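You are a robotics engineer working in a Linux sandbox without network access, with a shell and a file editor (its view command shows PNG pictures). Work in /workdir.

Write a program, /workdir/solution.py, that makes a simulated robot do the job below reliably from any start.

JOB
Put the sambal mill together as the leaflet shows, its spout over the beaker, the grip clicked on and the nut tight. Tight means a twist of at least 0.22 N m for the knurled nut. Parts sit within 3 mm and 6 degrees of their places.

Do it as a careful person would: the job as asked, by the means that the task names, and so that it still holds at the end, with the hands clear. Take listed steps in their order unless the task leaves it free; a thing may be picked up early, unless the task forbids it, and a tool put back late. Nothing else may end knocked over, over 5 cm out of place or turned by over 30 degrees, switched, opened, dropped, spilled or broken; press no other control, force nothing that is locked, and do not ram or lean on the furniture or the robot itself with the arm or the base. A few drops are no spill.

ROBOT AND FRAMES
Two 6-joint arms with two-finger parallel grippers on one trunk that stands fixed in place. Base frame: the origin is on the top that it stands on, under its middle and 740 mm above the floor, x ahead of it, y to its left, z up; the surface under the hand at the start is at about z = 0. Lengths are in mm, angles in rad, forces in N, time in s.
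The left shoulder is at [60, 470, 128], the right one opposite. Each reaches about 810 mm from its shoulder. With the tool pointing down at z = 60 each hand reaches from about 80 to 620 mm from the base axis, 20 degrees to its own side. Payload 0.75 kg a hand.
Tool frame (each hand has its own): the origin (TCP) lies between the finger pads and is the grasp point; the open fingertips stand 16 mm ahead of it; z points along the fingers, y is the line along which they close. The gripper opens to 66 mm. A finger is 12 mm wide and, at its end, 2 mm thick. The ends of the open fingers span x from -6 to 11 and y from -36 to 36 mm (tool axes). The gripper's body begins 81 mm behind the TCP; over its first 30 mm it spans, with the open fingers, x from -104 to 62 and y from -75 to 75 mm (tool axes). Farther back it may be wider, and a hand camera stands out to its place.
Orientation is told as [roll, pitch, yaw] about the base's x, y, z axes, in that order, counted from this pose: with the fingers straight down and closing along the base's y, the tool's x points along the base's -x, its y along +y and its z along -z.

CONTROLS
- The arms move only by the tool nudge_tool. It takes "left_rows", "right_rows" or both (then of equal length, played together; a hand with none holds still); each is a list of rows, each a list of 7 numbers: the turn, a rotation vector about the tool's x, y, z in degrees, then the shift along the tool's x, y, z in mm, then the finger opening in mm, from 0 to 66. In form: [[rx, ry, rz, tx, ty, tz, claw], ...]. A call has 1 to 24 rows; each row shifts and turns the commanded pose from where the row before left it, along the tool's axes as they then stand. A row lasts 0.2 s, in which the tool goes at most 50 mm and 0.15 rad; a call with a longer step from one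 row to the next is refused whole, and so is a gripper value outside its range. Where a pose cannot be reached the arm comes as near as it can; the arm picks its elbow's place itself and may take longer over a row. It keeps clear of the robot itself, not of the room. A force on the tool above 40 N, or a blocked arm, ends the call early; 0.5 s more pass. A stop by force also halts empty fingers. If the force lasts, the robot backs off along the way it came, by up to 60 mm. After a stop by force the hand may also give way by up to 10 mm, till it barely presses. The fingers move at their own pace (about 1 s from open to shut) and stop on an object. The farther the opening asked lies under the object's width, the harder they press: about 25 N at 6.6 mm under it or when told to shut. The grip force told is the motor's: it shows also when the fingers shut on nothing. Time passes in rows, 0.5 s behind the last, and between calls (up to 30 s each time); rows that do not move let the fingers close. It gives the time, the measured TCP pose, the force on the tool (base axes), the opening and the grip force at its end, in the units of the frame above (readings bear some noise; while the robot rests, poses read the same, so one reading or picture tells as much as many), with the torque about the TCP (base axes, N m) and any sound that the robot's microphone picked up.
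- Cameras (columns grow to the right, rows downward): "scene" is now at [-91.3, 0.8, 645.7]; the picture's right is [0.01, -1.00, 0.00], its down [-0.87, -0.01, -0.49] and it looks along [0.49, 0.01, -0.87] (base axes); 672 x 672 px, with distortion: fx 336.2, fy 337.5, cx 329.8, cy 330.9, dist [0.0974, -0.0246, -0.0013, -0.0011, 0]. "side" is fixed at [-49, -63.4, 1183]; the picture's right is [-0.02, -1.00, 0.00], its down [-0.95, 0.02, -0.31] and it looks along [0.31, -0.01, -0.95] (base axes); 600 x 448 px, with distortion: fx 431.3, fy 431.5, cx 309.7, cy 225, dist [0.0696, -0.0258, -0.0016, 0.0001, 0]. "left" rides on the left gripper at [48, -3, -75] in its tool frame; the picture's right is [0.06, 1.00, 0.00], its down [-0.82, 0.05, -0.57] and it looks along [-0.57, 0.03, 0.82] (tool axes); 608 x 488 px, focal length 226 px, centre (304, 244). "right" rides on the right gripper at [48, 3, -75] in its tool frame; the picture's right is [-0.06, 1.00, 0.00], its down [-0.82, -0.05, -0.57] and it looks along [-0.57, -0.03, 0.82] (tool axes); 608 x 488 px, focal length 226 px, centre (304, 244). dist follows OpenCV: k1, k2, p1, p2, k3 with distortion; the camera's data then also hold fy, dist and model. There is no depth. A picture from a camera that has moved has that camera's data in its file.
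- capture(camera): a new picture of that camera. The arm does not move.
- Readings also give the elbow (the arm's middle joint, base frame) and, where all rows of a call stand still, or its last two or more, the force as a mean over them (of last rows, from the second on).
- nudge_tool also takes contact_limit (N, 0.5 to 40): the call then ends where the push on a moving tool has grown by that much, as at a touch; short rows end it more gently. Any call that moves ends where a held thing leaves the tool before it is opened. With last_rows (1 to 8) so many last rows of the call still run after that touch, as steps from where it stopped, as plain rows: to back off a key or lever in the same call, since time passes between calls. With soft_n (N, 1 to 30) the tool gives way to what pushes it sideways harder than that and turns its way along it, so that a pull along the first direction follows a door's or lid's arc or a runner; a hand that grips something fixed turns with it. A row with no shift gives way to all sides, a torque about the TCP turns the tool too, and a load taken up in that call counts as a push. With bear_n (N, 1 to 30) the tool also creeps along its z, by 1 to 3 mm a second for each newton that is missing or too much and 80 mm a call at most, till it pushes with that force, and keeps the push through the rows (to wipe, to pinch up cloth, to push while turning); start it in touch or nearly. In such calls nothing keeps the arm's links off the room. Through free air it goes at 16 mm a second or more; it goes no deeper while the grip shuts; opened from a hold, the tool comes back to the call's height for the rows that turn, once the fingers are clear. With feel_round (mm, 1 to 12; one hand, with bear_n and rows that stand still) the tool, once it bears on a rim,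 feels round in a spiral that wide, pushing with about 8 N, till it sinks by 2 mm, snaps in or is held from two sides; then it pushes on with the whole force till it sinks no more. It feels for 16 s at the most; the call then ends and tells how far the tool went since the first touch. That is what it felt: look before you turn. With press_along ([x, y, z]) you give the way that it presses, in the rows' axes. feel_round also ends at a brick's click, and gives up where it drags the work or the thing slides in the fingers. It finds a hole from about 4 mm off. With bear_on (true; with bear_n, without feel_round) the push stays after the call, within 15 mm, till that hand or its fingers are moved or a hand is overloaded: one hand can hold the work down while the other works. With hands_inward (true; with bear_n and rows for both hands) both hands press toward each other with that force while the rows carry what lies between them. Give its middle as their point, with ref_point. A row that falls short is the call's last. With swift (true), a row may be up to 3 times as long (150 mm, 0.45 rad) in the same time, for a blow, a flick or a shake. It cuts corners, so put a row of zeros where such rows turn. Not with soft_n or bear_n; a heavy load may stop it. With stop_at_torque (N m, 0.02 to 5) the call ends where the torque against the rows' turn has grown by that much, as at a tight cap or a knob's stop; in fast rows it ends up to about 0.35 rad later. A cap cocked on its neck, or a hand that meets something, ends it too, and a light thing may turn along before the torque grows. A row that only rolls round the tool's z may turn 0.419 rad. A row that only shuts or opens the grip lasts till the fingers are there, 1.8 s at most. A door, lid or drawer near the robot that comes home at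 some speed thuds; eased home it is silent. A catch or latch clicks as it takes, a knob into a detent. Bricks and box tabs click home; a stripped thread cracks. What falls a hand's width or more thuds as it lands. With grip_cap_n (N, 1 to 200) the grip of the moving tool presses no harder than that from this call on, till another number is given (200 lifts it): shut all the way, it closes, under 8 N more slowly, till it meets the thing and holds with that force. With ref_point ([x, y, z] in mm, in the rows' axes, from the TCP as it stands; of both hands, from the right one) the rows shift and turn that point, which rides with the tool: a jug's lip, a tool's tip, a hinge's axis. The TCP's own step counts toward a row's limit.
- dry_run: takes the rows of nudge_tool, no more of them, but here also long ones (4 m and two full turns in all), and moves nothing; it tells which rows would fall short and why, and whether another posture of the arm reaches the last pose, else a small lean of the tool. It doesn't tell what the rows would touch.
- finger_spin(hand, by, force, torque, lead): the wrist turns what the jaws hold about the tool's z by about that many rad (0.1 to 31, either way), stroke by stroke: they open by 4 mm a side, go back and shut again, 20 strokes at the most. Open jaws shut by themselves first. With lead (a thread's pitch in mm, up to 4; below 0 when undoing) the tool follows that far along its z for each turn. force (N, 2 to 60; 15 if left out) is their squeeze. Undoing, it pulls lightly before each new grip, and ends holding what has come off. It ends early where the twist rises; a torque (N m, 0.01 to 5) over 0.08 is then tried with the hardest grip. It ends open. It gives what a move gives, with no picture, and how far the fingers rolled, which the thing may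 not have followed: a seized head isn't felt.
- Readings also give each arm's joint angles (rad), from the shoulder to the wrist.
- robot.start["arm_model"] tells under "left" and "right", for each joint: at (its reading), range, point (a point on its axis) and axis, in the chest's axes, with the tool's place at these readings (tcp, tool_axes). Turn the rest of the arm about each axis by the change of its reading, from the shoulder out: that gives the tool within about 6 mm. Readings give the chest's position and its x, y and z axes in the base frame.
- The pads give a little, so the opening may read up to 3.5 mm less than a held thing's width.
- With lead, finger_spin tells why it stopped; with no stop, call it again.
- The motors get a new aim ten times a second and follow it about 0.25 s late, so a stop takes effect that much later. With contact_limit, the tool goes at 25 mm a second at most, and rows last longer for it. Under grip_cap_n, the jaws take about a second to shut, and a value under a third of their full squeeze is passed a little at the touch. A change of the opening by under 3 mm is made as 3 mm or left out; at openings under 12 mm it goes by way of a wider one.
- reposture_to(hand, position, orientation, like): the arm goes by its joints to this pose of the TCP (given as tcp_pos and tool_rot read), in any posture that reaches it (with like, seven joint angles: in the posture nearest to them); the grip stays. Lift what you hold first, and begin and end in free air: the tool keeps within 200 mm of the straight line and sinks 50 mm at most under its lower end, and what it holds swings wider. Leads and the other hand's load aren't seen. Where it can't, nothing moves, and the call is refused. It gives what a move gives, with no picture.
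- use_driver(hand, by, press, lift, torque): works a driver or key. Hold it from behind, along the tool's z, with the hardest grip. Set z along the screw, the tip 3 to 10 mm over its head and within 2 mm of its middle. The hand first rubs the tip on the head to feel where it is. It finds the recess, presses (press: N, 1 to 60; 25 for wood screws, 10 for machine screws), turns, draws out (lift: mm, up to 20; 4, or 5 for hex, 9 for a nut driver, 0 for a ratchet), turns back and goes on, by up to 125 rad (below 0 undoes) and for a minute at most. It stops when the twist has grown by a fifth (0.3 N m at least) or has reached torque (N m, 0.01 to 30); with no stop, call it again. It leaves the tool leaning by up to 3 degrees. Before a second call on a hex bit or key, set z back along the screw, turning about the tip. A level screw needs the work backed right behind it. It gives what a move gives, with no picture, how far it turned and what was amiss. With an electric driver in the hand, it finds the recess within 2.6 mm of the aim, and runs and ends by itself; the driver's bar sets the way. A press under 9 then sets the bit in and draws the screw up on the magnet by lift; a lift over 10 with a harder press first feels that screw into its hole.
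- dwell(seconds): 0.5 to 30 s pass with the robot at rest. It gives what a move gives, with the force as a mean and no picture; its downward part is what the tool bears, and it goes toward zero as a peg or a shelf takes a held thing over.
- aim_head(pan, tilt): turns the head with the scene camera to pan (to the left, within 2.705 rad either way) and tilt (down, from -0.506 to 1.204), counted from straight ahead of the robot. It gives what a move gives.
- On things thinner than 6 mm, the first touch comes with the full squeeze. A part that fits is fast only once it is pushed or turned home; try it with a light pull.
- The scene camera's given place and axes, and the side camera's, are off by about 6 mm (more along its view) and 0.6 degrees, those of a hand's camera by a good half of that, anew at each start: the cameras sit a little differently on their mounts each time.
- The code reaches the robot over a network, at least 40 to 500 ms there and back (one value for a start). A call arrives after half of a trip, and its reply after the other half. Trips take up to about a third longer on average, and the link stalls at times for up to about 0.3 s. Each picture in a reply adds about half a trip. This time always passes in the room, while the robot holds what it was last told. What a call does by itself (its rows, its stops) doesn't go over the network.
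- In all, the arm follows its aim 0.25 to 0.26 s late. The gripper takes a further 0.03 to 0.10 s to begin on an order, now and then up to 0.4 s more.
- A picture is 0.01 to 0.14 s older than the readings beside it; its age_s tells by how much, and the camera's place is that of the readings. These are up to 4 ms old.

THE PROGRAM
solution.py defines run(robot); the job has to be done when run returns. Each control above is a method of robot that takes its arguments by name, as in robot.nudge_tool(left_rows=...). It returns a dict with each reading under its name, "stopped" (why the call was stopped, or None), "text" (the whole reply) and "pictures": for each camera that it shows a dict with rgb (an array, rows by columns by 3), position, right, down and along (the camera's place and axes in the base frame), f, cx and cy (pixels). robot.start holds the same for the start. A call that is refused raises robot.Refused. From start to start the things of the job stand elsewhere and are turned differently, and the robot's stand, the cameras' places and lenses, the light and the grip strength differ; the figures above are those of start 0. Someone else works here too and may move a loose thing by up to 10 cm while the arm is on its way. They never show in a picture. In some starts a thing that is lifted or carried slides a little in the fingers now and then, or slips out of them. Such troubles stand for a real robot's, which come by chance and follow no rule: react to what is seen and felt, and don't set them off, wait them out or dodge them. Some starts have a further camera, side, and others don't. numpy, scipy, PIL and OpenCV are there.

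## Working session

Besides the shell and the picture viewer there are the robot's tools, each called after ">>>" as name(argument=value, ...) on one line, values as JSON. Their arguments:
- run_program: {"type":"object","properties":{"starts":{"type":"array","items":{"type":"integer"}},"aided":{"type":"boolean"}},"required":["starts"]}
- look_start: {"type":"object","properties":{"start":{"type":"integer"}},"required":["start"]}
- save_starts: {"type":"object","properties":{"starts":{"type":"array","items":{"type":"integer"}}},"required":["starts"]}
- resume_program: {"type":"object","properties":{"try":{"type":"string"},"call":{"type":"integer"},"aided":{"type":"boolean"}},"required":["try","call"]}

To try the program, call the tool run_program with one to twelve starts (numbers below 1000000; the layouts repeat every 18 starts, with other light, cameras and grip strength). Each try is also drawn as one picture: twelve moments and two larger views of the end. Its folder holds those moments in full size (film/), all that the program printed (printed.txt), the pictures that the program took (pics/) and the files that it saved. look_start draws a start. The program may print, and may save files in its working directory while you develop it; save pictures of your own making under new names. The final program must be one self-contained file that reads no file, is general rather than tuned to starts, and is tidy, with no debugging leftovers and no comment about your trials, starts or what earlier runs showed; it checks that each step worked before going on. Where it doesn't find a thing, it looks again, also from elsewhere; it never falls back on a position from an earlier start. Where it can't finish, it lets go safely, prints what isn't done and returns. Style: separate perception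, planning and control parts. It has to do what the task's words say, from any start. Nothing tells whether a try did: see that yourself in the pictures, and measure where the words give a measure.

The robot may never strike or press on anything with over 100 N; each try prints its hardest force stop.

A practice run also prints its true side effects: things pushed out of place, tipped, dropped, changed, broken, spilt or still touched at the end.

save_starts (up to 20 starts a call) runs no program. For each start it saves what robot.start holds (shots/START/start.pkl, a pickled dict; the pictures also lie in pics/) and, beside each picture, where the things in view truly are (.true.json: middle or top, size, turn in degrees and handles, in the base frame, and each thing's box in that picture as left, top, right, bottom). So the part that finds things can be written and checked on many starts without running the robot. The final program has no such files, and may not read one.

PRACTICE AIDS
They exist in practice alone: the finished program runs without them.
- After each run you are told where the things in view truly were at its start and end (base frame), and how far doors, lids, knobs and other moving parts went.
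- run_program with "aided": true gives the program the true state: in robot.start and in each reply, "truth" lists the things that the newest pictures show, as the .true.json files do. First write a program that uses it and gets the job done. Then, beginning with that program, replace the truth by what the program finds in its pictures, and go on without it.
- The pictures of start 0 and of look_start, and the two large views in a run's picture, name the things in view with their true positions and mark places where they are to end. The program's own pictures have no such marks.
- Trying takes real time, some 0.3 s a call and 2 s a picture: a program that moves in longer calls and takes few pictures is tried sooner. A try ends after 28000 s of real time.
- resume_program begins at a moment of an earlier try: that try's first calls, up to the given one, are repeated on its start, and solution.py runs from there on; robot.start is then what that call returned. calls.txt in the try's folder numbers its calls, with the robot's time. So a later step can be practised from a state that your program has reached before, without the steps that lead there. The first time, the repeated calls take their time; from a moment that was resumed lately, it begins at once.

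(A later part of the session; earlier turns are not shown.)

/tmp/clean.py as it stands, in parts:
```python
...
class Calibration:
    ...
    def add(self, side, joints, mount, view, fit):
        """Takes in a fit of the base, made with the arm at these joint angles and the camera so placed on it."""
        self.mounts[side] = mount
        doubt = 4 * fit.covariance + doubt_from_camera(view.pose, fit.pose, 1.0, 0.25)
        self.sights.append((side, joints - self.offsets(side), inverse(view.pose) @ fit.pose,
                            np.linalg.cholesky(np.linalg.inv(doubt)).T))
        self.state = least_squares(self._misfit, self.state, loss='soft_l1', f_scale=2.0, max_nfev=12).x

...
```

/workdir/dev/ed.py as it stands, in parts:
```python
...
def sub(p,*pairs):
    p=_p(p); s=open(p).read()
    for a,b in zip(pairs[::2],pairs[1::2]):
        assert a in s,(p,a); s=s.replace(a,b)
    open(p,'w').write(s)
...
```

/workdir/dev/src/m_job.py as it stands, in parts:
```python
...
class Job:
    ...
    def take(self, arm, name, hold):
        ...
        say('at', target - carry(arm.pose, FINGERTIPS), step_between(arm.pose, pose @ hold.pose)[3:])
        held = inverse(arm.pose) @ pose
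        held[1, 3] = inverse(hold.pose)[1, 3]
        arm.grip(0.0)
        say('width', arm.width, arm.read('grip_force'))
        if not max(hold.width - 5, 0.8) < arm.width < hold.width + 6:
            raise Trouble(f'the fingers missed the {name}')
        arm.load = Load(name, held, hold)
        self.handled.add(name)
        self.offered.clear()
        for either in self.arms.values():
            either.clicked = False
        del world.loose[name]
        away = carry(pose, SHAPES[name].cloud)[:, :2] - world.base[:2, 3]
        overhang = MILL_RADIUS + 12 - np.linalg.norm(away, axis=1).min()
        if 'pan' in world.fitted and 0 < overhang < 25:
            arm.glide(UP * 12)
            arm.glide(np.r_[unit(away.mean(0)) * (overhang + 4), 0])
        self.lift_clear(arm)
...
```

```bash
cd /workdir/dev; python - <<'E'
from ed import *
sub('m_job.py', """        self.handled.add(name)
        self.offered.clear()
""", """        self.handled.add(name)
""") if False else None
import inspect, ed
print(inspect.getsource(ed))
E
cat final.py
```

```text
import os
def _p(p): return '/workdir/dev/'+p if os.path.exists('/workdir/dev/'+p) else f'/workdir/dev/src/{p}.py'
def sub(p,*pairs):
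    p=_p(p); s=open(p).read()
    for a,b in zip(pairs[::2],pairs[1::2]):
        assert a in s,(p,a); s=s.replace(a,b)
    open(p,'w').write(s)
def between(p,a,b,new):
    p=_p(p); s=open(p).read(); i=s.index(a); j=s.index(b,i) if b else len(s); open(p,'w').write(s[:i]+new+s[j:])

"""Makes the clean solution.py from src/."""
import ast, glob, re, sys
parts=[]
for f in sorted(glob.glob('/workdir/dev/src/*.py')):
    text=open(f).read(); lines=text.split('\n'); drop=set()
    for node in ast.walk(ast.parse(text)):
        if isinstance(node,ast.Expr) and isinstance(node.value,ast.Call) and getattr(node.value.func,'id','') in ('say','show'):
            drop|=set(range(node.lineno-1,node.end_lineno))
    parts.append('\n'.join(l for i,l in enumerate(lines) if i not in drop and '# DEV' not in l).strip('\n'))
s='\n\n\n'.join(parts)+'\n'
tree=ast.parse(s)
open(sys.argv[1] if len(sys.argv)>1 else '/workdir/solution.py','w').write(s)
for i,l in enumerate(s.split('\n'),1):
    if len(l)>120: print('LONG',i,len(l),l.strip()[:60])
import builtins
used={n.id for n in ast.walk(tree) if isinstance(n,ast.Name) and isinstance(n.ctx,ast.Load)}|{n.attr for n in ast.walk(tree) if isinstance(n,ast.Attribute) and isinstance(n.ctx,ast.Load)}
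stored={n.id for n in ast.walk(tree) if isinstance(n,ast.Name) and isinstance(n.ctx,ast.Store)}|{n.name for n in ast.walk(tree) if isinstance(n,(ast.FunctionDef,ast.ClassDef))}|{a.asname or a.name for n in ast.walk(tree) if isinstance(n,(ast.Import,ast.ImportFrom)) for a in n.names}
args={a.arg for a in ast.walk(tree) if isinstance(a,ast.arg)}|{h.name for h in ast.walk(tree) if isinstance(h,ast.ExceptHandler)}
print('unused:',sorted(stored-used-{'_','run','__init__'}))
print('undefined:',sorted({n.id for n in ast.walk(tree) if isinstance(n,ast.Name) and isinstance(n.ctx,ast.Load)}-stored-args-set(dir(builtins))))
top={t.id for n in tree.body if isinstance(n,ast.Assign) for x in n.targets for t in ast.walk(x) if isinstance(t,ast.Name)}|{n.name for n in tree.body if isinstance(n,(ast.FunctionDef,ast.ClassDef))}|{a.asname or a.name for n in tree.body if isinstance(n,(ast.Import,ast.ImportFrom)) for a in n.names}
def check(fn,outer):
    st={n.id for n in ast.walk(fn) if isinstance(n,ast.Name) and isinstance(n.ctx,ast.Store)}|{n.name for n in ast.walk(fn) if isinstance(n,ast.FunctionDef) and n is not fn}|{h.name for h in ast.walk(fn) if isinstance(h,ast.ExceptHandler)}
    ar={a.arg for a in ast.walk(fn) if isinstance(a,ast.arg)}; ld={n.id for n in ast.walk(fn) if isinstance(n,ast.Name) and isinstance(n.ctx,ast.Load)}
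    u=(st|ar)-ld-{'_','self',None}; m=ld-st-ar-outer
    if u or m: print('in',fn.name,'unused',u,'missing',m)
for n in tree.body:
    for fn in ([n] if isinstance(n,ast.FunctionDef) else [x for x in getattr(n,'body',[]) if isinstance(x,ast.FunctionDef)]): check(fn,top|set(dir(builtins)))
print(len(s.split('\n')),'lines')
```

```bash
cd /workdir/dev; python - <<'E'
from ed import *
sub('m_job', """        self.handled.add(name)
        self.offered.clear()
""", """        self.handled.add(name)
""")
E
python final.py; cp -r src src_ctx12a; sed -n 1,470p ../solution.py
```

```text
unused: []
undefined: []
2461 lines
"""Assembles the sambal mill with two arms, guided by the head camera and the hand cameras.

The file has four parts: geometry (frames and the shapes of the things), perception, planning and control.
Lengths are in mm; angles are in degrees unless a name says otherwise.
"""
import re
from contextlib import suppress
from copy import copy
from functools import lru_cache, partial
from itertools import islice, product
from typing import NamedTuple

import cv2
import numpy as np
from scipy import ndimage
from scipy.optimize import least_squares, linear_sum_assignment
from scipy.spatial import ConvexHull, cKDTree
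from scipy.spatial.transform import Rotation

UP = np.array([0.0, 0.0, 1.0])


class Trouble(Exception):
    """A step did not work out."""


class Hopeless(Exception):
    """A step can't be taken, however often it is tried."""


# ======================================================================================================
# Geometry
# ======================================================================================================

def turn(axis, degrees):
    """Rotation matrix about a named axis or a vector."""
    if isinstance(axis, str):
        axis = np.eye(3)['xyz'.index(axis)]
    return Rotation.from_rotvec(unit(axis) * np.radians(degrees)).as_matrix()


def rotvec(matrix):
    return np.degrees(Rotation.from_matrix(matrix).as_rotvec())


def from_rotvec(degrees):
    return Rotation.from_rotvec(np.radians(degrees)).as_matrix()


def unit(vector):
    vector = np.asarray(vector, float)
    return vector / (np.linalg.norm(vector, axis=-1, keepdims=True) + 1e-12)


def frame(position=(0, 0, 0), axes=np.eye(3)):
    pose = np.eye(4)
    pose[:3, :3], pose[:3, 3] = axes, position
    return pose


def standing(x, y, z=0.0, yaw=0.0):
    return frame((x, y, z), turn('z', yaw))


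def inverse(pose):
    return frame(-pose[:3, :3].T @ pose[:3, 3], pose[:3, :3].T)


def carry(pose, points):
    return np.asarray(points, float) @ pose[:3, :3].T + pose[:3, 3]


def shifted(pose, shift):
    return frame(pose[:3, 3] + shift, pose[:3, :3])


def stepped(pose, step):
    """The pose shifted by step[:3] and turned about its own origin by the rotation vector step[3:]."""
    return frame(pose[:3, 3] + step[:3], from_rotvec(step[3:]) @ pose[:3, :3])


def step_between(start, end):
    return np.concatenate([end[:3, 3] - start[:3, 3], rotvec(end[:3, :3] @ start[:3, :3].T)])


def yaw_of(pose):
    return np.degrees(np.arctan2(pose[1, 0] - pose[0, 1], pose[0, 0] + pose[1, 1]))


def angle_between(a, b):
    return np.degrees(np.arccos(np.clip(unit(a) @ unit(b), -1, 1)))


def wrap(degrees, period=360.0):
    return (degrees + period / 2) % period - period / 2


def aligning(a, b):
    """The smallest rotation that takes direction a to direction b."""
    axis = np.cross(a, b)
    return turn(axis, angle_between(a, b)) if np.linalg.norm(axis) > 1e-9 else np.eye(3)


def regular(corners, flats, phase=0.0, centre=(0, 0)):
    """Regular polygon by its width across flats; the first flat faces the direction phase."""
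    angles = np.radians(phase + (np.arange(corners) + 0.5) * 360 / corners)
    return np.c_[np.cos(angles), np.sin(angles)] * flats / 2 / np.cos(np.pi / corners) + centre


def rectangle(x0, x1, y0, y1):
    return np.array([(x0, y0), (x1, y0), (x1, y1), (x0, y1)], float)


class Outline:
    """A filled polygon with a quick test of whether points lie well inside it."""
    CELL = 0.25

    def __init__(self, corners, margin):
        corners = np.asarray(corners, float)
        self.low = corners.min(0) - 2
        size = np.ceil((corners.max(0) + 2 - self.low) / self.CELL).astype(int)
        grid = np.zeros((size[1], size[0]), np.uint8)
        cv2.fillPoly(grid, [np.round((corners - self.low) / self.CELL * 16).astype(np.int32)], 1, shift=4)
        reach = int(round(abs(margin) / self.CELL))
        self.grid = (cv2.erode if margin > 0 else cv2.dilate)(grid, np.ones((2 * reach + 1,) * 2, np.uint8)) > 0

    def holds(self, a, b):
        column = np.clip((a - self.low[0]) / self.CELL + 0.5, 0, self.grid.shape[1] - 1).astype(np.intp)
        row = np.clip((b - self.low[1]) / self.CELL + 0.5, 0, self.grid.shape[0] - 1).astype(np.intp)
        return self.grid[row, column]


def circle(radius, step):
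    angles = np.linspace(0, 2 * np.pi, int(np.ceil(2 * np.pi * radius / step)), endpoint=False)
    return radius * np.c_[np.cos(angles), np.sin(angles)]


def along_outline(corners, step):
    """Points on a closed polygon, no farther apart than step."""
    return np.vstack([np.linspace(a, b, int(np.ceil(np.linalg.norm(b - a) / step)), endpoint=False)
                      for a, b in zip(corners, np.roll(corners, -1, 0))])


class Edges(NamedTuple):
    """Points on edges, each with its tangent, the length that it stands for, its weight and whether the picture
    must be brighter on the tangent's left."""
    points: np.ndarray
    tangents: np.ndarray
    spans: np.ndarray
    weights: np.ndarray
    signed: np.ndarray


def joined(edges):
    return Edges(*map(np.concatenate, zip(*edges)))


class Shape:
    """A rigid thing: the edges that show in pictures, the solids that hide them and points on its skin."""
    SKIN, GRAIN = 0.5, 6.0

    def __init__(self, spacing=1.5):
        self.spacing = spacing
        self.cloud, self.pieces = np.zeros((0, 3)), []
        self.fixed, self.cones, self.solids = [], [], []
        self.low = self.high = np.zeros(3)

    def _edge(self, points, tangents, signed=False):
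        count = len(points)
        return Edges(points, tangents, np.full(count, self.spacing), np.ones(count), np.full(count, signed))

    def _skin(self, loops):
        first = len(self.cloud)
        self.cloud = np.vstack([self.cloud, *loops])
        self.pieces.append((first, len(self.cloud)))
        self.low, self.high = self.cloud.min(0) - 1, self.cloud.max(0) + 1

    def ring(self, radius, z, centre=(0, 0), arc=(0, 360), bright=0):
        """A circular edge; bright tells whether, seen from above, it is brighter inside (1) or outside (-1)."""
        count = max(12, int(np.radians(arc[1] - arc[0]) * radius / self.spacing))
        angles = np.radians(arc[0] + (np.arange(count) + 0.5) / count * (arc[1] - arc[0]))
        cos, sin = np.cos(angles), np.sin(angles)
        points = np.c_[centre[0] + radius * cos, centre[1] + radius * sin, np.full(count, z)]
        self.fixed.append(self._edge(points, np.c_[-sin, cos, np.zeros(count)] * (bright or 1), bool(bright)))
        return self

    def line(self, start, end):
        self.fixed.append(self._straight(np.array(start, float), np.array(end, float)))
        return self

    def _straight(self, start, end):
        count = max(2, int(np.linalg.norm(end - start) / self.spacing))
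        share = (np.arange(count)[:, None] + 0.5) / count
        return self._edge(start + share * (end - start), np.tile(unit(end - start), (count, 1)))

    def loop(self, corners, z):
        for a, b in zip(corners, np.roll(corners, -1, 0)):
            self.line((*a, z), (*b, z))
        return self

    def posts(self, corners, z0, z1):
        for corner in corners:
            self.line((*corner, z0), (*corner, z1))
        return self

    def flank(self, r0, z0, r1, z1, centre=(0, 0)):
        """The two outline edges of a cylinder or cone, which move with the viewpoint."""
        self.cones.append((r0, z0, r1, z1, centre))
        return self

    def lathe(self, profile, centre=(0, 0)):
        profile = np.array(profile, float)
        self._skin([np.c_[circle(r, self.GRAIN) + centre, np.full(len(circle(r, self.GRAIN)), z)]
                    for r, z in along_outline(profile, self.GRAIN)])
        profile[profile[:, 0] == 0, 0] = -1.5
        outline = Outline(profile, self.SKIN)
        self.solids.append((True, lambda p: outline.holds(np.hypot(p[..., 0] - centre[0], p[..., 1] - centre[1]),
                                                          p[..., 2])))
        return self

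    def prism(self, corners, z0, z1, solid=True):
        """Adds an upright prism or, with solid false, cuts it out of what has been added so far."""
        skin = self.SKIN if solid else -self.SKIN
        outline = Outline(corners, skin)
        if solid:
            rim = along_outline(corners, self.GRAIN)
            lid = np.stack(np.meshgrid(*map(partial(np.arange, step=self.GRAIN), rim.min(0), rim.max(0))), -1)
            lid = lid[outline.holds(lid[..., 0], lid[..., 1])]
            self._skin([np.c_[rim, np.full(len(rim), z)]
                        for z in np.linspace(z0, z1, int(np.ceil((z1 - z0) / self.GRAIN)) + 1)]
                       + [np.c_[lid, np.full(len(lid), z1)]])
        self.solids.append((solid, lambda p: outline.holds(p[..., 0], p[..., 1])
                            & (p[..., 2] > z0 + skin) & (p[..., 2] < z1 - skin)))
        return self

    def holds(self, points):
        inside = np.zeros(points.shape[:-1], bool)
        for solid, test in self.solids:
            inside = inside | test(points) if solid else inside & ~test(points)
        return inside

    def hides(self, points, eye):
        """Which points (in the shape's frame) it hides from the eye."""
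        hidden = np.zeros(len(points), bool)
        if not self.solids:
            return hidden
        rays = eye - points
        length = np.linalg.norm(rays, axis=1)
        rays = rays / length[:, None] + 1e-9
        a, b = (self.low - points) / rays, (self.high - points) / rays
        enter = np.maximum(np.minimum(a, b).max(1), 0)
        leave = np.minimum(np.maximum(a, b).min(1), length)
        hit = np.flatnonzero(leave > enter)
        if len(hit):
            depth = enter[hit, None] + np.arange(0, (leave - enter)[hit].max() + 1, 1.0)
            depth = np.minimum(depth, leave[hit, None])
            hidden[hit] = self.holds(points[hit, None] + depth[..., None] * rays[hit, None]).any(1)
        return hidden

    def edges(self, eye):
        """All edges as seen from the eye (in the shape's frame)."""
        edges = list(self.fixed)
        for r0, z0, r1, z1, centre in self.cones:
            away = eye[:2] - centre
            cosine = (r0 + (r1 - r0) / (z1 - z0) * (eye[2] - z0)) / (np.hypot(*away) + 1e-9)
            for side in (-1, 1) if abs(cosine) < 0.98 else ():
                angle = np.arctan2(away[1], away[0]) + side * np.arccos(cosine)
                out = np.array([np.cos(angle), np.sin(angle)])
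                edges.append(self._straight(np.r_[centre + r0 * out, z0], np.r_[centre + r1 * out, z1]))
        return joined(edges)


class Group:
    """Shapes that stand fixed to each other, each as (shape, pose, weight of its edges)."""

    def __init__(self, members):
        self.members = members

    def hides(self, points, eye):
        hidden = np.zeros(len(points), bool)
        for shape, pose, _ in self.members:
            back = inverse(pose)
            hidden[~hidden] = shape.hides(carry(back, points[~hidden]), carry(back, eye))
        return hidden

    def edges(self, eye):
        edges = [(shape.edges(carry(inverse(pose), eye)), pose, weight)
                 for shape, pose, weight in self.members if weight]
        return joined([own._replace(points=carry(pose, own.points), tangents=own.tangents @ pose[:3, :3].T,
                                    weights=own.weights * weight) for own, pose, weight in edges])


# The shapes of the things. Each stands on z = 0 with its axis at the origin. The base's x runs from the beaker's
# ring to the spindle, the pan's spout points along its -x and the crank's arm along its +x.

PLATE_TOP, FLANGE_TOP, BOSS_TOP, SPINDLE_TOP, SPINDLE_RADIUS = 10.0, 70.0, 86.2, 216.0, 4.75
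RING_X, CRANK_LENGTH, PIN_TOP = -92.1, 85.0, 35.0


def tube(spacing, inner, outer, z0, z1):
    shape = Shape(spacing).lathe([(inner, z0), (outer, z0), (outer, z1), (inner, z1)])
    return shape.ring(outer, z0).ring(outer, z1).ring(inner, z1).flank(outer, z0, outer, z1)


def base_shape():
    plate, boss = rectangle(-129.2, 54.4, -69.4, 69.4), regular(4, 20)
    shape = Shape(1.5).prism(plate, 0, PLATE_TOP).loop(plate, PLATE_TOP).loop(plate, 0)
    for bolt in rectangle(-114.7, 40, -54.9, 54.9):
        shape.ring(6.45, 16, bolt)
    shape.ring(27.4, 14.6, (RING_X, 0))
    shape.lathe([(0, 0), (33.7, 0), (33.7, PLATE_TOP), (21.1, 24), (21.1, 64), (34, 64), (34, FLANGE_TOP),
                 (0, FLANGE_TOP)])
    shape.ring(21.1, 24).flank(21.1, 24, 21.1, 64).ring(33.8, 64).ring(33.8, FLANGE_TOP)
    shape.prism(boss, FLANGE_TOP - 1, BOSS_TOP).loop(boss, FLANGE_TOP).loop(boss, BOSS_TOP)
    return shape.posts(boss, FLANGE_TOP, BOSS_TOP)


def spindle_shape():
    r = SPINDLE_RADIUS
    shape = Shape(1.0).lathe([(0, BOSS_TOP - 2), (r, BOSS_TOP - 2), (r, SPINDLE_TOP), (0, SPINDLE_TOP)])
    return shape.flank(r, BOSS_TOP, r, SPINDLE_TOP - 1).ring(4.2, SPINDLE_TOP)


def beaker_shape():
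    shape = Shape(1.5).lathe([(0, 0), (25, 0), (28, 45), (26, 45), (23, 2), (0, 2)])
    return shape.ring(28, 45).ring(26, 45).ring(25, 0).ring(23, 2).flank(25, 0, 28, 45)


def pan_shape():
    hole = regular(4, 21.2)
    shape = Shape(1.5).lathe([(0, 0), (55, 0), (55, 28), (52, 28), (52, 4), (0, 4)]).prism(hole, -1, 4, False)
    shape.prism(rectangle(-80, -50, -13.8, 13.8), 0, 28).prism(rectangle(-81, -45, -11, 11), 4, 29, False)
    for radius, z in ((55, 28), (52, 28), (55, 0), (52, 4)):
        shape.ring(radius, z, arc=(-166, 166))
    for side in (-1, 1):
        for y, z in ((13.8, 28), (11, 28), (13.8, 0), (11, 4)):
            shape.line((-52, side * y, z), (-80, side * y, z))
        shape.line((-80, side * 13.8, 0), (-80, side * 13.8, 28))
    return shape.line((-80, -11, 4), (-80, 11, 4)).loop(hole, 4).flank(55, 0, 55, 28)


def stone_shape():
    hole = regular(4, 21.0)
    shape = Shape(1.2).lathe([(0, 0), (29, 0), (29, 22), (0, 22)]).prism(hole, -1, 23, False)
    return shape.loop(hole, 22).ring(29, 22).ring(29, 0).flank(29, 0, 29, 22)


def runner_shape():
    hexagon = regular(6, 18, 30)
    shape = tube(1.2, 19, 29, 0, 21).lathe([(5.5, 0), (12.5, 0), (12.5, 66), (5.5, 66)])
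    shape.prism(hexagon, 65, 79).loop(hexagon, 79).loop(regular(6, 15.9, 30), 80).posts(hexagon, 66, 79)
    return shape.flank(12.5, 21, 12.5, 66).ring(12.5, 66).ring(5.5, 80)


def hopper_shape():
    shape = Shape(1.5).lathe([(30, 0), (33, 0), (33, 6), (28, 11), (51, 35.4), (51, 46), (48, 46), (48, 36),
                              (23.6, 9.5), (23.6, 6), (30, 6)])
    shape.ring(51, 46).ring(48, 46).ring(51, 35.4).ring(48, 36).ring(23.6, 9.5).ring(33, 0).ring(33, 6)
    return shape.ring(30, 0).flank(51, 35.4, 51, 46).flank(28, 11, 51, 35.4).flank(33, 0, 33, 6)


def crank_shape():
    end = (CRANK_LENGTH, 0)
    shape = Shape(1.0).lathe([(5.3, 0), (17, 0), (17, 14), (15, 14), (15, 17), (5.3, 17)])
    shape.prism(rectangle(12, CRANK_LENGTH, -8, 8), 0, 10.2)
    shape.lathe([(0, 0), (11, 0), (11, 10.2), (4, 10.2), (4, PIN_TOP), (0, PIN_TOP)], end)
    shape.ring(17, 0).ring(17, 14).ring(15, 17).ring(5.3, 17).flank(17, 0, 17, 14)
    shape.ring(11, 0, end).ring(11, 10.2, end, (-135, 135)).flank(11, 0, 11, 10.2, end)
    for y, z in ((-8, 0), (8, 0), (-8, 10.2), (8, 10.2)):
        shape.line((16, y, z), (CRANK_LENGTH - 8, y, z))
    return shape.flank(4, 10.2, 4, PIN_TOP - 1, end).ring(4, PIN_TOP - 1, end).ring(4, 10.2, end)


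def spring_shape():
    shape = Shape(0.6).lathe([(6.1, 0), (9.2, 0), (9.2, 17), (6.1, 17)]).flank(9.2, 1, 9.2, 16)
    return shape.ring(9.2, 16.8).ring(8.3, 16.8, bright=1).ring(6.4, 16.8).ring(6.1, 1.3)


def nut_shape():
    shape = tube(0.8, 5.2, 16.8, 4, 15).lathe([(5.2, 0), (10, 0), (10, 5), (5.2, 5)])
    return shape.ring(10, 0).ring(5.2, 0).flank(10, 0, 10, 4)


def grip_shape():
    profile = [(11.5, 0), (11.5, 25), (14.8, 30), (14.8, 42), (10, 48)]
    shape = Shape(1.0).lathe([(0, 0)] + profile + [(0, 48)])
    for (r0, z0), (r1, z1) in zip(profile, profile[1:]):
        shape.flank(r0, z0, r1, z1)
    return shape.ring(11.5, 0).ring(14.8, 30).ring(14.8, 42).ring(10, 48)


def leaflet_shape():
    shape = Shape(4.0).prism(rectangle(0, 2, -210, 210), 0, 300)
    for y in (-150, -90, -30, 30, 90, 150):
        shape.prism(rectangle(0, 2, y - 30, y + 30), 0, 300)
    for z in (0, 97, 186, 275, 300):
        shape.line((-1, -205, z), (-1, 205, z))
    for y, z0, z1 in ((-210, 0, 300), (-122, 97, 275), (-41, 8, 275), (41, 97, 275), (122, 8, 275), (210, 0, 300)):
        shape.line((-1, y, z0), (-1, y, z1))
    return shape


def robot_body():
    """The mast and the feet of the arms as (shape, pose)."""
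    mast = Shape().lathe([(0, 0), (49, 0), (49, 46), (0, 46)]).prism(regular(4, 62), 46, 110)
    foot = Shape().lathe([(0, 0), (108, 0), (108, 20), (0, 20)]).lathe([(0, 20), (66, 20), (62, 150), (0, 150)])
    foot.prism(rectangle(-215, 0, -60, 60), 0, 80)
    return [(mast, standing(0, 0)), (Shape().prism(regular(4, 38), 0, 450), frame((-10, 0, 105), turn('y', -19))),
            (foot, standing(60, 470)), (foot, standing(60, -470))]


ROBOT_BODY = robot_body()
SHAPES = {'base': base_shape(), 'spindle': spindle_shape(), 'leaflet': leaflet_shape(),
          'beaker': beaker_shape(), 'pan': pan_shape(), 'stone': stone_shape(),
          'spacer': tube(0.6, 5.8, 9, 0, 10).ring(5.8, 0), 'runner': runner_shape(), 'hopper': hopper_shape(),
          'crank': crank_shape(), 'spring': spring_shape(), 'nut': nut_shape(), 'grip': grip_shape()}
ROUND = ('beaker', 'spacer', 'hopper', 'spring', 'nut', 'grip')
NUT_WIDTH = 33.6


class Fall(NamedTuple):
    """A way in which a part may lie after a fall: tipped by that much about an axis. It can be held at the centre,
    between pads this far apart; tipped back to the end and let go, it settles nearer to upright."""
    axis: str
    tilt: float
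    end: float
    centre: tuple
    width: float


FALLS = {'beaker': [Fall('y', 86, 16, (0, 0, 24), 53.2)], 'stone': [Fall('y', 90, 20, (0, 0, 11), 58)],
         'spacer': [Fall('y', 90, 20, (0, 0, 5.5), 18)], 'runner': [Fall('y', 109, 24, (0, 0, 38), 25)],
         'hopper': [Fall('y', 63, 15, (0, 49.5, 41), 3), Fall('y', 180, 92, (0, 28.3, 5), 9.4)],
         'crank': [Fall('x', 90, 52, (36, 0, 5.1), 10.2), Fall('x', -90, -52, (36, 0, 5.1), 10.2)],
         'spring': [Fall('y', 90, 15, (0, 0, 9), 17)],
         'nut': [Fall('y', 90, 20, (0, 0, 9.5), NUT_WIDTH), Fall('y', 180, 90, (0, 0, 7.5), NUT_WIDTH)]}


def middle_of(name, pose):
    return carry(pose, (0, 0, SHAPES[name].high[2] / 2))


def tipped(name, axis, tilt):
    """The pose of a part that is tipped about this axis and touches the table, with its middle over the origin."""
    pose = frame(axes=turn(axis, tilt))
    return shifted(pose, -np.r_[middle_of(name, pose)[:2], carry(pose, SHAPES[name].cloud)[:, 2].min()])


def at_rest(name, fall=None):
    """A part's pose on the table, as it is laid out or after a fall, before it is shifted and turned."""
    if fall:
        return tipped(name, fall.axis, fall.tilt)
    return frame((0, 0, 14.0), turn('y', -84)) @ frame((0, 0, -24)) if name == 'grip' else np.eye(4)


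def fall_of(name, pose):
    """The fall after which a part lies like this, or None."""
    return max([None, *FALLS.get(name, ())], key=lambda fall: at_rest(name, fall)[2, :3] @ pose[2, :3])


def symmetry(name, pose):
    """The turn about the upright after which a part so placed looks the same; 0 where any turn will do."""
    return {'pan': 360, 'crank': 360, 'stone': 90, 'runner': 60}.get(name, 0) if abs(pose[2, 2]) > 0.9 else 360


# ======================================================================================================
# Perception: pictures and the fitting of shapes to their edges
# ======================================================================================================

class View:
```

>>> run_program(starts=[100,101,102,103,104,105,106,107,108,109,110,111], aided=false)

```text
start 100: the program ran to its end; ended at 1377 s after 923 calls; force stops 0; side effects: none; picture: runs/052_start100/film.png
truly, at the start (base frame, mm): steel beaker middle [342.0, 240.0, 23.0], turned -105.0 degrees; spouted catch pan middle [247.0, 416.0, 14.0], turned -126.0 degrees; grooved bed stone middle [394.0, 417.0, 11.0], turned -162.0 degrees; brass spacer middle [432.0, 207.0, 5.0], turned 32.0 degrees; runner stone middle [394.0, -318.0, 40.0], turned 102.0 degrees; mill hopper middle [543.0, 132.0, 23.0], turned 37.0 degrees; crank arm middle [167.0, -44.0, 18.0], turned -36.0 degrees; pressure spring middle [265.0, 190.0, 9.0], turned -19.0 degrees; knurled nut middle [298.0, -232.0, 8.0], turned -104.0 degrees; wooden crank grip middle [429.0, -95.0, 14.0], turned 55.0 degrees; leaflet middle [597.0, -227.0, 133.0], turned -99.0 degrees
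truly, at the end (base frame, mm): steel beaker middle [299.0, 81.0, 33.0], turned -139.0 degrees; spouted catch pan middle [379.0, 80.0, 84.0], turned -92.0 degrees; grooved bed stone middle [391.0, 80.0, 85.0], turned 90.0 degrees; runner stone middle [391.0, 80.0, 137.0], turned 103.0 degrees; mill hopper middle [390.0, 80.0, 135.0], turned 29.0 degrees; crank arm middle [420.0, 106.0, 181.0], turned 42.0 degrees; pressure spring middle [390.0, 80.0, 190.0], turned -13.0 degrees; knurled nut middle [391.0, 80.0, 206.0], turned -85.0 degrees; wooden crank grip middle [454.0, 137.0, 199.0], turned -122.0 degrees
The mill is put together.

start 101: the program ran to its end; ended at 1423 s after 950 calls; force stops 0; side effects: none; picture: runs/052_start101/film.png
truly, at the start (base frame, mm): steel beaker middle [351.0, 320.0, 23.0], turned 72.0 degrees; spouted catch pan middle [341.0, 161.0, 14.0], turned 180.0 degrees; grooved bed stone middle [183.0, 244.0, 11.0], turned 26.0 degrees; brass spacer middle [447.0, 262.0, 5.0], turned 19.0 degrees; runner stone middle [387.0, -183.0, 40.0], turned -20.0 degrees; mill hopper middle [481.0, 1.0, 23.0], turned -85.0 degrees; crank arm middle [313.0, -417.0, 18.0], turned 38.0 degrees; pressure spring middle [457.0, 93.0, 9.0], turned 62.0 degrees; knurled nut middle [170.0, -184.0, 8.0], turned 92.0 degrees; wooden crank grip middle [276.0, -141.0, 14.0], turned -22.0 degrees
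truly, at the end (base frame, mm): steel beaker middle [300.0, -21.0, 33.0], turned -4.0 degrees; spouted catch pan middle [378.0, -20.0, 84.0], turned -89.0 degrees; grooved bed stone middle [391.0, -20.0, 85.0], turned 91.0 degrees; brass spacer middle [391.0, -20.0, 92.0], turned 18.0 degrees; runner stone middle [391.0, -20.0, 137.0], turned -36.0 degrees; mill hopper middle [391.0, -21.0, 135.0], turned -85.0 degrees; crank arm middle [355.0, -35.0, 181.0], turned -158.0 degrees; pressure spring middle [392.0, -20.0, 190.0], turned 71.0 degrees; knurled nut middle [391.0, -20.0, 206.0], turned 68.0 degrees; wooden crank grip middle [313.0, -53.0, 199.0], turned -131.0 degrees
Setback: the crank has slipped out of the fingers.
Setback: the nut has slipped out of the fingers.
Setback: the grip is not where it was.
The mill is put together.

start 102: the program ran to its end; ended at 1433 s after 914 calls; force stops 0; side effects: none; picture: runs/052_start102/film.png
truly, at the start (base frame, mm): steel beaker middle [44.0, 127.0, 23.0], turned 116.0 degrees; spouted catch pan middle [295.0, 233.0, 14.0], turned 75.0 degrees; grooved bed stone middle [166.0, 284.0, 11.0], turned -87.0 degrees; brass spacer middle [72.0, 276.0, 5.0], turned 107.0 degrees; runner stone middle [333.0, -97.0, 40.0], turned -174.0 degrees; mill hopper middle [40.0, -221.0, 23.0], turned 170.0 degrees; crank arm middle [185.0, -113.0, 18.0], turned -63.0 degrees; pressure spring middle [304.0, 348.0, 9.0], turned -15.0 degrees; knurled nut middle [259.0, -242.0, 8.0], turned -63.0 degrees; wooden crank grip middle [312.0, -394.0, 14.0], turned -159.0 degrees; leaflet middle [518.0, -216.0, 133.0], turned -90.0 degrees; tomato middle [486.0, 335.0, 25.0], turned -10.0 degrees
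truly, at the end (base frame, mm): steel beaker middle [150.0, 30.0, 33.0], turned 117.0 degrees; spouted catch pan middle [228.0, 31.0, 84.0], turned -90.0 degrees; grooved bed stone middle [241.0, 30.0, 85.0], turned -89.0 degrees; brass spacer middle [241.0, 30.0, 92.0], turned -159.0 degrees; runner stone middle [241.0, 30.0, 137.0], turned 174.0 degrees; mill hopper middle [242.0, 31.0, 135.0], turned -154.0 degrees; crank arm middle [256.0, -6.0, 181.0], turned -68.0 degrees; pressure spring middle [241.0, 31.0, 190.0], turned -18.0 degrees; knurled nut middle [241.0, 30.0, 206.0], turned -151.0 degrees; wooden crank grip middle [274.0, -48.0, 199.0], turned -87.0 degrees; tomato middle [491.0, 450.0, 24.0], turned -90.0 degrees; tomato middle [486.0, 335.0, 25.0], turned -10.0 degrees; tomato middle [536.0, 390.0, 25.0], turned -50.0 degrees; enamel plate middle [511.0, 390.0, 8.0], turned -90.0 degrees; leaflet middle [518.0, -216.0, 133.0], turned -90.0 degrees
Setback: the stone is not where it was.
The mill is put together.

start 103: the program ran to its end; ended at 1501 s after 954 calls; force stops 0; side effects: none; picture: runs/052_start103/film.png
truly, at the start (base frame, mm): steel beaker middle [264.0, 370.0, 23.0], turned 49.0 degrees; spouted catch pan middle [376.0, 152.0, 14.0], turned -26.0 degrees; grooved bed stone middle [198.0, 222.0, 11.0], turned 103.0 degrees; brass spacer middle [505.0, 228.0, 5.0], turned 74.0 degrees; runner stone middle [388.0, -400.0, 40.0], turned 112.0 degrees; mill hopper middle [434.0, -188.0, 23.0], turned 8.0 degrees; crank arm middle [201.0, -177.0, 18.0], turned -173.0 degrees; pressure spring middle [85.0, 24.0, 9.0], turned 46.0 degrees; knurled nut middle [420.0, -302.0, 8.0], turned 118.0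 degrees; wooden crank grip middle [294.0, -390.0, 14.0], turned 91.0 degrees; leaflet middle [625.0, -270.0, 133.0], turned -90.0 degrees
truly, at the end (base frame, mm): steel beaker middle [250.0, -21.0, 33.0], turned -42.0 degrees; spouted catch pan middle [328.0, -20.0, 84.0], turned -88.0 degrees; grooved bed stone middle [341.0, -20.0, 85.0], turned -178.0 degrees; brass spacer middle [341.0, -20.0, 92.0], turned -2.0 degrees; runner stone middle [341.0, -20.0, 137.0], turned -154.0 degrees; mill hopper middle [341.0, -21.0, 135.0], turned 1.0 degrees; crank arm middle [306.0, -37.0, 181.0], turned -155.0 degrees; pressure spring middle [342.0, -20.0, 190.0], turned 100.0 degrees; knurled nut middle [341.0, -20.0, 206.0], turned 61.0 degrees; wooden crank grip middle [265.0, -56.0, 199.0], turned -156.0 degrees; tomato middle [591.0, 400.0, 24.0], turned -90.0 degrees
The mill is put together.

start 104: the program ran to its end; ended at 1488 s after 898 calls; force stops 0; side effects: none; picture: runs/052_start104/film.png
truly, at the start (base frame, mm): steel beaker middle [181.0, 379.0, 23.0], turned 124.0 degrees; spouted catch pan middle [363.0, 485.0, 14.0], turned 101.0 degrees; grooved bed stone middle [326.0, 364.0, 11.0], turned 95.0 degrees; brass spacer middle [141.0, 122.0, 5.0], turned 143.0 degrees; runner stone middle [111.0, -84.0, 40.0], turned -19.0 degrees; mill hopper middle [336.0, -231.0, 23.0], turned 132.0 degrees; crank arm middle [170.0, -199.0, 18.0], turned -169.0 degrees; pressure spring middle [257.0, 422.0, 9.0], turned -4.0 degrees; knurled nut middle [338.0, -41.0, 8.0], turned -20.0 degrees; wooden crank grip middle [140.0, 45.0, 14.0], turned 76.0 degrees; tomato middle [536.0, 385.0, 25.0], turned -10.0 degrees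; paper rice parcel middle [366.0, -795.0, 24.0], turned -90.0 degrees
truly, at the end (base frame, mm): steel beaker middle [200.0, 80.0, 33.0], turned 38.0 degrees; spouted catch pan middle [278.0, 80.0, 84.0], turned -89.0 degrees; grooved bed stone middle [291.0, 80.0, 85.0], turned 89.0 degrees; brass spacer middle [291.0, 80.0, 92.0], turned 142.0 degrees; runner stone middle [291.0, 80.0, 137.0], turned 13.0 degrees; mill hopper middle [292.0, 80.0, 135.0], turned -170.0 degrees; crank arm middle [279.0, 43.0, 181.0], turned -108.0 degrees; pressure spring middle [292.0, 81.0, 190.0], turned 8.0 degrees; knurled nut middle [291.0, 80.0, 206.0], turned -94.0 degrees; wooden crank grip middle [265.0, -1.0, 199.0], turned -41.0 degrees; tomato middle [541.0, 500.0, 24.0], turned -90.0 degrees; tomato middle [536.0, 385.0, 25.0], turned -10.0 degrees; enamel plate middle [561.0, 440.0, 8.0], turned -90.0 degrees; tomato middle [586.0, 440.0, 25.0], turned -50.0 degrees; paper rice parcel middle [366.0, -795.0, 24.0], turned -90.0 degrees
The mill is put together.

start 105: the program ran to its end; ended at 1353 s after 925 calls; force stops 0; side effects: none; picture: runs/052_start105/film.png
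truly, at the start (base frame, mm): steel beaker middle [213.0, 297.0, 23.0], turned 93.0 degrees; spouted catch pan middle [376.0, 305.0, 14.0], turned 79.0 degrees; grooved bed stone middle [368.0, 439.0, 11.0], turned 34.0 degrees; brass spacer middle [151.0, 217.0, 5.0], turned -87.0 degrees; runner stone middle [49.0, 119.0, 40.0], turned 174.0 degrees; mill hopper middle [283.0, -72.0, 23.0], turned 34.0 degrees; crank arm middle [67.0, -182.0, 18.0], turned -147.0 degrees; pressure spring middle [127.0, 355.0, 9.0], turned 104.0 degrees; knurled nut middle [394.0, 93.0, 8.0], turned 57.0 degrees; wooden crank grip middle [343.0, -186.0, 14.0], turned -146.0 degrees; tomato middle [536.0, 385.0, 25.0], turned -10.0 degrees; tomato middle [541.0, 500.0, 24.0], turned -90.0 degrees; tomato middle [586.0, 440.0, 25.0], turned -50.0 degrees; enamel plate middle [561.0, 440.0, 8.0], turned -90.0 degrees; leaflet middle [536.0, -195.0, 133.0], turned -96.0 degrees; paper rice parcel middle [366.0, -795.0, 24.0], turned -90.0 degrees
truly, at the end (base frame, mm): steel beaker middle [200.0, 80.0, 33.0], turned 78.0 degrees; spouted catch pan middle [278.0, 80.0, 84.0], turned -90.0 degrees; grooved bed stone middle [291.0, 80.0, 85.0], turned -1.0 degrees; brass spacer middle [291.0, 80.0, 92.0], turned -49.0 degrees; runner stone middle [291.0, 80.0, 137.0], turned -72.0 degrees; mill hopper middle [292.0, 80.0, 135.0], turned 47.0 degrees; crank arm middle [265.0, 51.0, 181.0], turned -133.0 degrees; pressure spring middle [292.0, 81.0, 190.0], turned -140.0 degrees; knurled nut middle [291.0, 80.0, 206.0], turned 45.0 degrees; wooden crank grip middle [234.0, 17.0, 199.0], turned -150.0 degrees; tomato middle [541.0, 500.0, 24.0], turned -90.0 degrees; tomato middle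 [536.0, 385.0, 25.0], turned -10.0 degrees; enamel plate middle [561.0, 440.0, 8.0], turned -90.0 degrees; tomato middle [586.0, 440.0, 25.0], turned -50.0 degrees; paper rice parcel middle [366.0, -795.0, 24.0], turned -90.0 degrees; leaflet middle [536.0, -195.0, 133.0], turned -96.0 degrees
The mill is put together.

start 106: the program ran to its end; ended at 1292 s after 885 calls; force stops 0; side effects: none; picture: runs/052_start106/film.png
truly, at the start (base frame, mm): steel beaker middle [313.0, 346.0, 23.0], turned 110.0 degrees; spouted catch pan middle [331.0, 191.0, 14.0], turned -3.0 degrees; grooved bed stone middle [193.0, 171.0, 11.0], turned -168.0 degrees; brass spacer middle [134.0, 317.0, 5.0], turned 114.0 degrees; runner stone middle [338.0, -15.0, 40.0], turned 70.0 degrees; mill hopper middle [123.0, -148.0, 23.0], turned -22.0 degrees; crank arm middle [104.0, -285.0, 18.0], turned 131.0 degrees; pressure spring middle [8.0, 255.0, 9.0], turned 173.0 degrees; knurled nut middle [216.0, -291.0, 8.0], turned -64.0 degrees; wooden crank grip middle [358.0, -191.0, 14.0], turned 6.0 degrees; leaflet middle [513.0, -188.0, 133.0], turned -86.0 degrees; tomato middle [486.0, 335.0, 25.0], turned -10.0 degrees
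truly, at the end (base frame, mm): steel beaker middle [149.0, 29.0, 33.0], turned 5.0 degrees; spouted catch pan middle [229.0, 30.0, 84.0], turned -90.0 degrees; grooved bed stone middle [241.0, 30.0, 85.0], turned -180.0 degrees; brass spacer middle [241.0, 30.0, 92.0], turned -147.0 degrees; runner stone middle [241.0, 30.0, 137.0], turned 48.0 degrees; mill hopper middle [241.0, 30.0, 135.0], turned -81.0 degrees; crank arm middle [215.0, 1.0, 181.0], turned -133.0 degrees; pressure spring middle [242.0, 31.0, 190.0], turned -89.0 degrees; knurled nut middle [241.0, 30.0, 206.0], turned 180.0 degrees; wooden crank grip middle [183.0, -32.0, 199.0], turned -57.0 degrees; tomato middle [491.0, 450.0, 24.0], turned -90.0 degrees; tomato middle [486.0, 335.0, 25.0], turned -10.0 degrees; tomato middle [536.0, 390.0, 25.0], turned -50.0 degrees; enamel plate middle [511.0, 390.0, 8.0], turned -90.0 degrees; leaflet middle [513.0, -188.0, 133.0], turned -86.0 degrees
The mill is put together.

start 107: the program ran to its end; ended at 1793 s after 986 calls; force stops 0; side effects: none; picture: runs/052_start107/film.png
truly, at the start (base frame, mm): steel beaker middle [250.0, 200.0, 23.0], turned 152.0 degrees; spouted catch pan middle [399.0, 185.0, 14.0], turned 81.0 degrees; grooved bed stone middle [115.0, 243.0, 11.0], turned -127.0 degrees; brass spacer middle [330.0, 336.0, 5.0], turned -161.0 degrees; runner stone middle [142.0, -167.0, 40.0], turned 40.0 degrees; mill hopper middle [538.0, 20.0, 23.0], turned 23.0 degrees; crank arm middle [150.0, -341.0, 18.0], turned 119.0 degrees; pressure spring middle [277.0, 88.0, 9.0], turned 61.0 degrees; knurled nut middle [367.0, -174.0, 8.0], turned 61.0 degrees; wooden crank grip middle [450.0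, -233.0, 14.0], turned 69.0 degrees; leaflet middle [616.0, -287.0, 133.0], turned -97.0 degrees
truly, at the end (base frame, mm): steel beaker middle [299.0, -21.0, 33.0], turned 106.0 degrees; spouted catch pan middle [379.0, -20.0, 84.0], turned -89.0 degrees; grooved bed stone middle [391.0, -19.0, 85.0], turned 180.0 degrees; brass spacer middle [391.0, -20.0, 92.0], turned 89.0 degrees; runner stone middle [391.0, -20.0, 137.0], turned -56.0 degrees; mill hopper middle [391.0, -21.0, 135.0], turned 23.0 degrees; crank arm middle [352.0, -23.0, 181.0], turned -176.0 degrees; pressure spring middle [392.0, -21.0, 190.0], turned 82.0 degrees; knurled nut middle [391.0, -20.0, 206.0], turned 55.0 degrees; wooden crank grip middle [306.0, -26.0, 199.0], turned -165.0 degrees; leaflet middle [616.0, -287.0, 133.0], turned -97.0 degrees
Setback: the pan is not where it was.
The mill is put together.

start 108: the program ran to its end; ended at 1408 s after 925 calls; force stops 0; side effects: none; picture: runs/052_start108/film.png
truly, at the start (base frame, mm): steel beaker middle [452.0, 362.0, 23.0], turned 81.0 degrees; spouted catch pan middle [360.0, 222.0, 14.0], turned 98.0 degrees; grooved bed stone middle [136.0, 192.0, 11.0], turned 44.0 degrees; brass spacer middle [237.0, 313.0, 5.0], turned 137.0 degrees; runner stone middle [242.0, -116.0, 40.0], turned -6.0 degrees; mill hopper middle [394.0, -116.0, 23.0], turned 91.0 degrees; crank arm middle [367.0, -318.0, 18.0], turned -66.0 degrees; pressure spring middle [522.0, 126.0, 9.0], turned -74.0 degrees; knurled nut middle [183.0, -227.0, 8.0], turned -113.0 degrees; wooden crank grip middle [456.0, 21.0, 14.0], turned 23.0 degrees; leaflet middle [625.0, -262.0, 133.0], turned -91.0 degrees
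truly, at the end (base frame, mm): steel beaker middle [249.0, 31.0, 33.0], turned 20.0 degrees; spouted catch pan middle [329.0, 31.0, 84.0], turned -90.0 degrees; grooved bed stone middle [341.0, 30.0, 85.0], turned 90.0 degrees; brass spacer middle [341.0, 30.0, 92.0], turned 169.0 degrees; runner stone middle [341.0, 30.0, 137.0], turned -84.0 degrees; mill hopper middle [341.0, 30.0, 135.0], turned 118.0 degrees; crank arm middle [345.0, -9.0, 181.0], turned -85.0 degrees; pressure spring middle [342.0, 31.0, 190.0], turned -95.0 degrees; knurled nut middle [341.0, 30.0, 206.0], turned 144.0 degrees; wooden crank grip middle [349.0, -54.0, 199.0], turned -72.0 degrees; tomato middle [591.0, 450.0, 24.0], turned -90.0 degrees; tomato middle [586.0, 335.0, 25.0], turned -10.0 degrees
Setback: neither arm can get at the beaker.
Setback: the beaker is not where it seemed to be.
Setback: the runner has slipped out of the fingers.
Setback: the grip is not where it was.
The mill is put together.

start 109: the program ran to its end; ended at 1471 s after 924 calls; force stops 0; side effects: none; picture: runs/052_start109/film.png
truly, at the start (base frame, mm): steel beaker middle [305.0, 412.0, 23.0], turned 167.0 degrees; spouted catch pan middle [415.0, 110.0, 14.0], turned 44.0 degrees; grooved bed stone middle [108.0, 255.0, 11.0], turned -142.0 degrees; brass spacer middle [255.0, 196.0, 5.0], turned -107.0 degrees; runner stone middle [240.0, -268.0, 40.0], turned -62.0 degrees; mill hopper middle [374.0, -276.0, 23.0], turned -96.0 degrees; crank arm middle [258.0, -380.0, 18.0], turned -122.0 degrees; pressure spring middle [276.0, -141.0, 9.0], turned -43.0 degrees; knurled nut middle [423.0, -21.0, 8.0], turned 50.0 degrees; wooden crank grip middle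 [350.0, -142.0, 14.0], turned -76.0 degrees; leaflet middle [577.0, -265.0, 133.0], turned -90.0 degrees; tomato middle [536.0, 285.0, 25.0], turned -10.0 degrees
truly, at the end (base frame, mm): steel beaker middle [198.0, -21.0, 33.0], turned 48.0 degrees; spouted catch pan middle [278.0, -19.0, 84.0], turned -90.0 degrees; grooved bed stone middle [291.0, -20.0, 85.0], turned -90.0 degrees; brass spacer middle [291.0, -20.0, 92.0], turned -92.0 degrees; runner stone middle [291.0, -19.0, 137.0], turned 21.0 degrees; mill hopper middle [291.0, -19.0, 135.0], turned -43.0 degrees; crank arm middle [328.0, -6.0, 181.0], turned 20.0 degrees; pressure spring middle [290.0, -20.0, 190.0], turned -46.0 degrees; knurled nut middle [291.0, -20.0, 206.0], turned 26.0 degrees; wooden crank grip middle [371.0, 10.0, 199.0], turned -64.0 degrees; tomato middle [541.0, 400.0, 24.0], turned -90.0 degrees; tomato middle [536.0, 285.0, 25.0], turned -10.0 degrees; leaflet middle [577.0, -265.0, 133.0], turned -90.0 degrees; enamel plate middle [561.0, 340.0, 8.0], turned -90.0 degrees; tomato middle [586.0, 340.0, 25.0], turned -50.0 degrees
Setback: the nut is not where it was.
The mill is put together.

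start 110: the program ran to its end; ended at 417 s after 208 calls; force stops 9, the hardest at 44 N; side effects: none; picture: runs/052_start110/film.png
truly, at the start (base frame, mm): steel beaker middle [267.0, 117.0, 23.0], turned 132.0 degrees; spouted catch pan middle [324.0, 273.0, 14.0], turned -83.0 degrees; grooved bed stone middle [402.0, -26.0, 11.0], turned 4.0 degrees; brass spacer middle [446.0, 51.0, 5.0], turned -89.0 degrees; runner stone middle [279.0, -333.0, 40.0], turned 122.0 degrees; mill hopper middle [360.0, -187.0, 23.0], turned -64.0 degrees; crank arm middle [63.0, -309.0, 18.0], turned 33.0 degrees; pressure spring middle [76.0, 253.0, 9.0], turned 52.0 degrees; knurled nut middle [64.0, -83.0, 8.0], turned -87.0 degrees; wooden crank grip middle [187.0, -304.0, 14.0], turned 156.0 degrees; leaflet middle [564.0, -247.0, 133.0], turned -88.0 degrees; tomato middle [541.0, 400.0, 24.0], turned -90.0 degrees; tomato middle [536.0, 285.0, 25.0], turned -10.0 degrees; enamel plate middle [561.0, 340.0, 8.0], turned -90.0 degrees; tomato middle [586.0, 340.0, 25.0], turned -50.0 degrees
truly, at the end (base frame, mm): steel beaker middle [199.0, -21.0, 33.0], turned 101.0 degrees; spouted catch pan middle [278.0, -19.0, 84.0], turned -90.0 degrees; grooved bed stone middle [402.0, -26.0, 11.0], turned 4.0 degrees; brass spacer middle [446.0, 51.0, 5.0], turned -89.0 degrees; runner stone middle [279.0, -333.0, 40.0], turned 122.0 degrees; mill hopper middle [360.0, -187.0, 23.0], turned -64.0 degrees; crank arm middle [63.0, -309.0, 18.0], turned 33.0 degrees; pressure spring middle [76.0, 253.0, 9.0], turned 52.0 degrees; knurled nut middle [64.0, -83.0, 8.0], turned -87.0 degrees; wooden crank grip middle [187.0, -304.0, 14.0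], turned 156.0 degrees; tomato middle [541.0, 400.0, 24.0], turned -90.0 degrees; leaflet middle [564.0, -247.0, 133.0], turned -88.0 degrees; tomato middle [536.0, 285.0, 25.0], turned -10.0 degrees; enamel plate middle [561.0, 340.0, 8.0], turned -90.0 degrees; tomato middle [586.0, 340.0, 25.0], turned -50.0 degrees
Setback: the stone is not where it was.
Setback: the right arm was held up.
Setback: the right arm was held up.
Setback: the right arm was held up.
Setback: the right arm was held up.
Setback: the right arm was held up.
Setback: the right arm was held up.
Setback: the right arm was held up.
Setback: the right arm was held up.
Setback: the right arm was held up.
Stopped: the right arm was held up. Not done: fit the stone, fit the spacer, fit the runner, fit the hopper, fit the crank, fit the spring, fit the nut, tighten the nut, fit the grip, click the grip on.

start 111: the program ran to its end; ended at 1353 s after 903 calls; force stops 0; side effects: none; picture: runs/052_start111/film.png
truly, at the start (base frame, mm): steel beaker middle [301.0, 360.0, 23.0], turned 48.0 degrees; spouted catch pan middle [536.0, 218.0, 14.0], turned 89.0 degrees; grooved bed stone middle [213.0, 186.0, 11.0], turned -82.0 degrees; brass spacer middle [392.0, 317.0, 5.0], turned 153.0 degrees; runner stone middle [479.0, 80.0, 40.0], turned -8.0 degrees; mill hopper middle [454.0, -117.0, 23.0], turned 7.0 degrees; crank arm middle [262.0, -317.0, 18.0], turned 17.0 degrees; pressure spring middle [186.0, 304.0, 9.0], turned -41.0 degrees; knurled nut middle [234.0, -209.0, 8.0], turned 40.0 degrees; wooden crank grip middle [163.0, 39.0, 14.0], turned 76.0 degrees
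truly, at the end (base frame, mm): steel beaker middle [300.0, 79.0, 33.0], turned -11.0 degrees; spouted catch pan middle [378.0, 80.0, 84.0], turned -90.0 degrees; grooved bed stone middle [391.0, 80.0, 85.0], turned -89.0 degrees; runner stone middle [391.0, 80.0, 137.0], turned 19.0 degrees; mill hopper middle [391.0, 81.0, 135.0], turned -9.0 degrees; crank arm middle [383.0, 42.0, 181.0], turned -102.0 degrees; pressure spring middle [392.0, 81.0, 190.0], turned 45.0 degrees; knurled nut middle [391.0, 80.0, 206.0], turned -13.0 degrees; wooden crank grip middle [374.0, -3.0, 199.0], turned -164.0 degrees
Setback: the spacer is not where it was.
The mill is put together.
```

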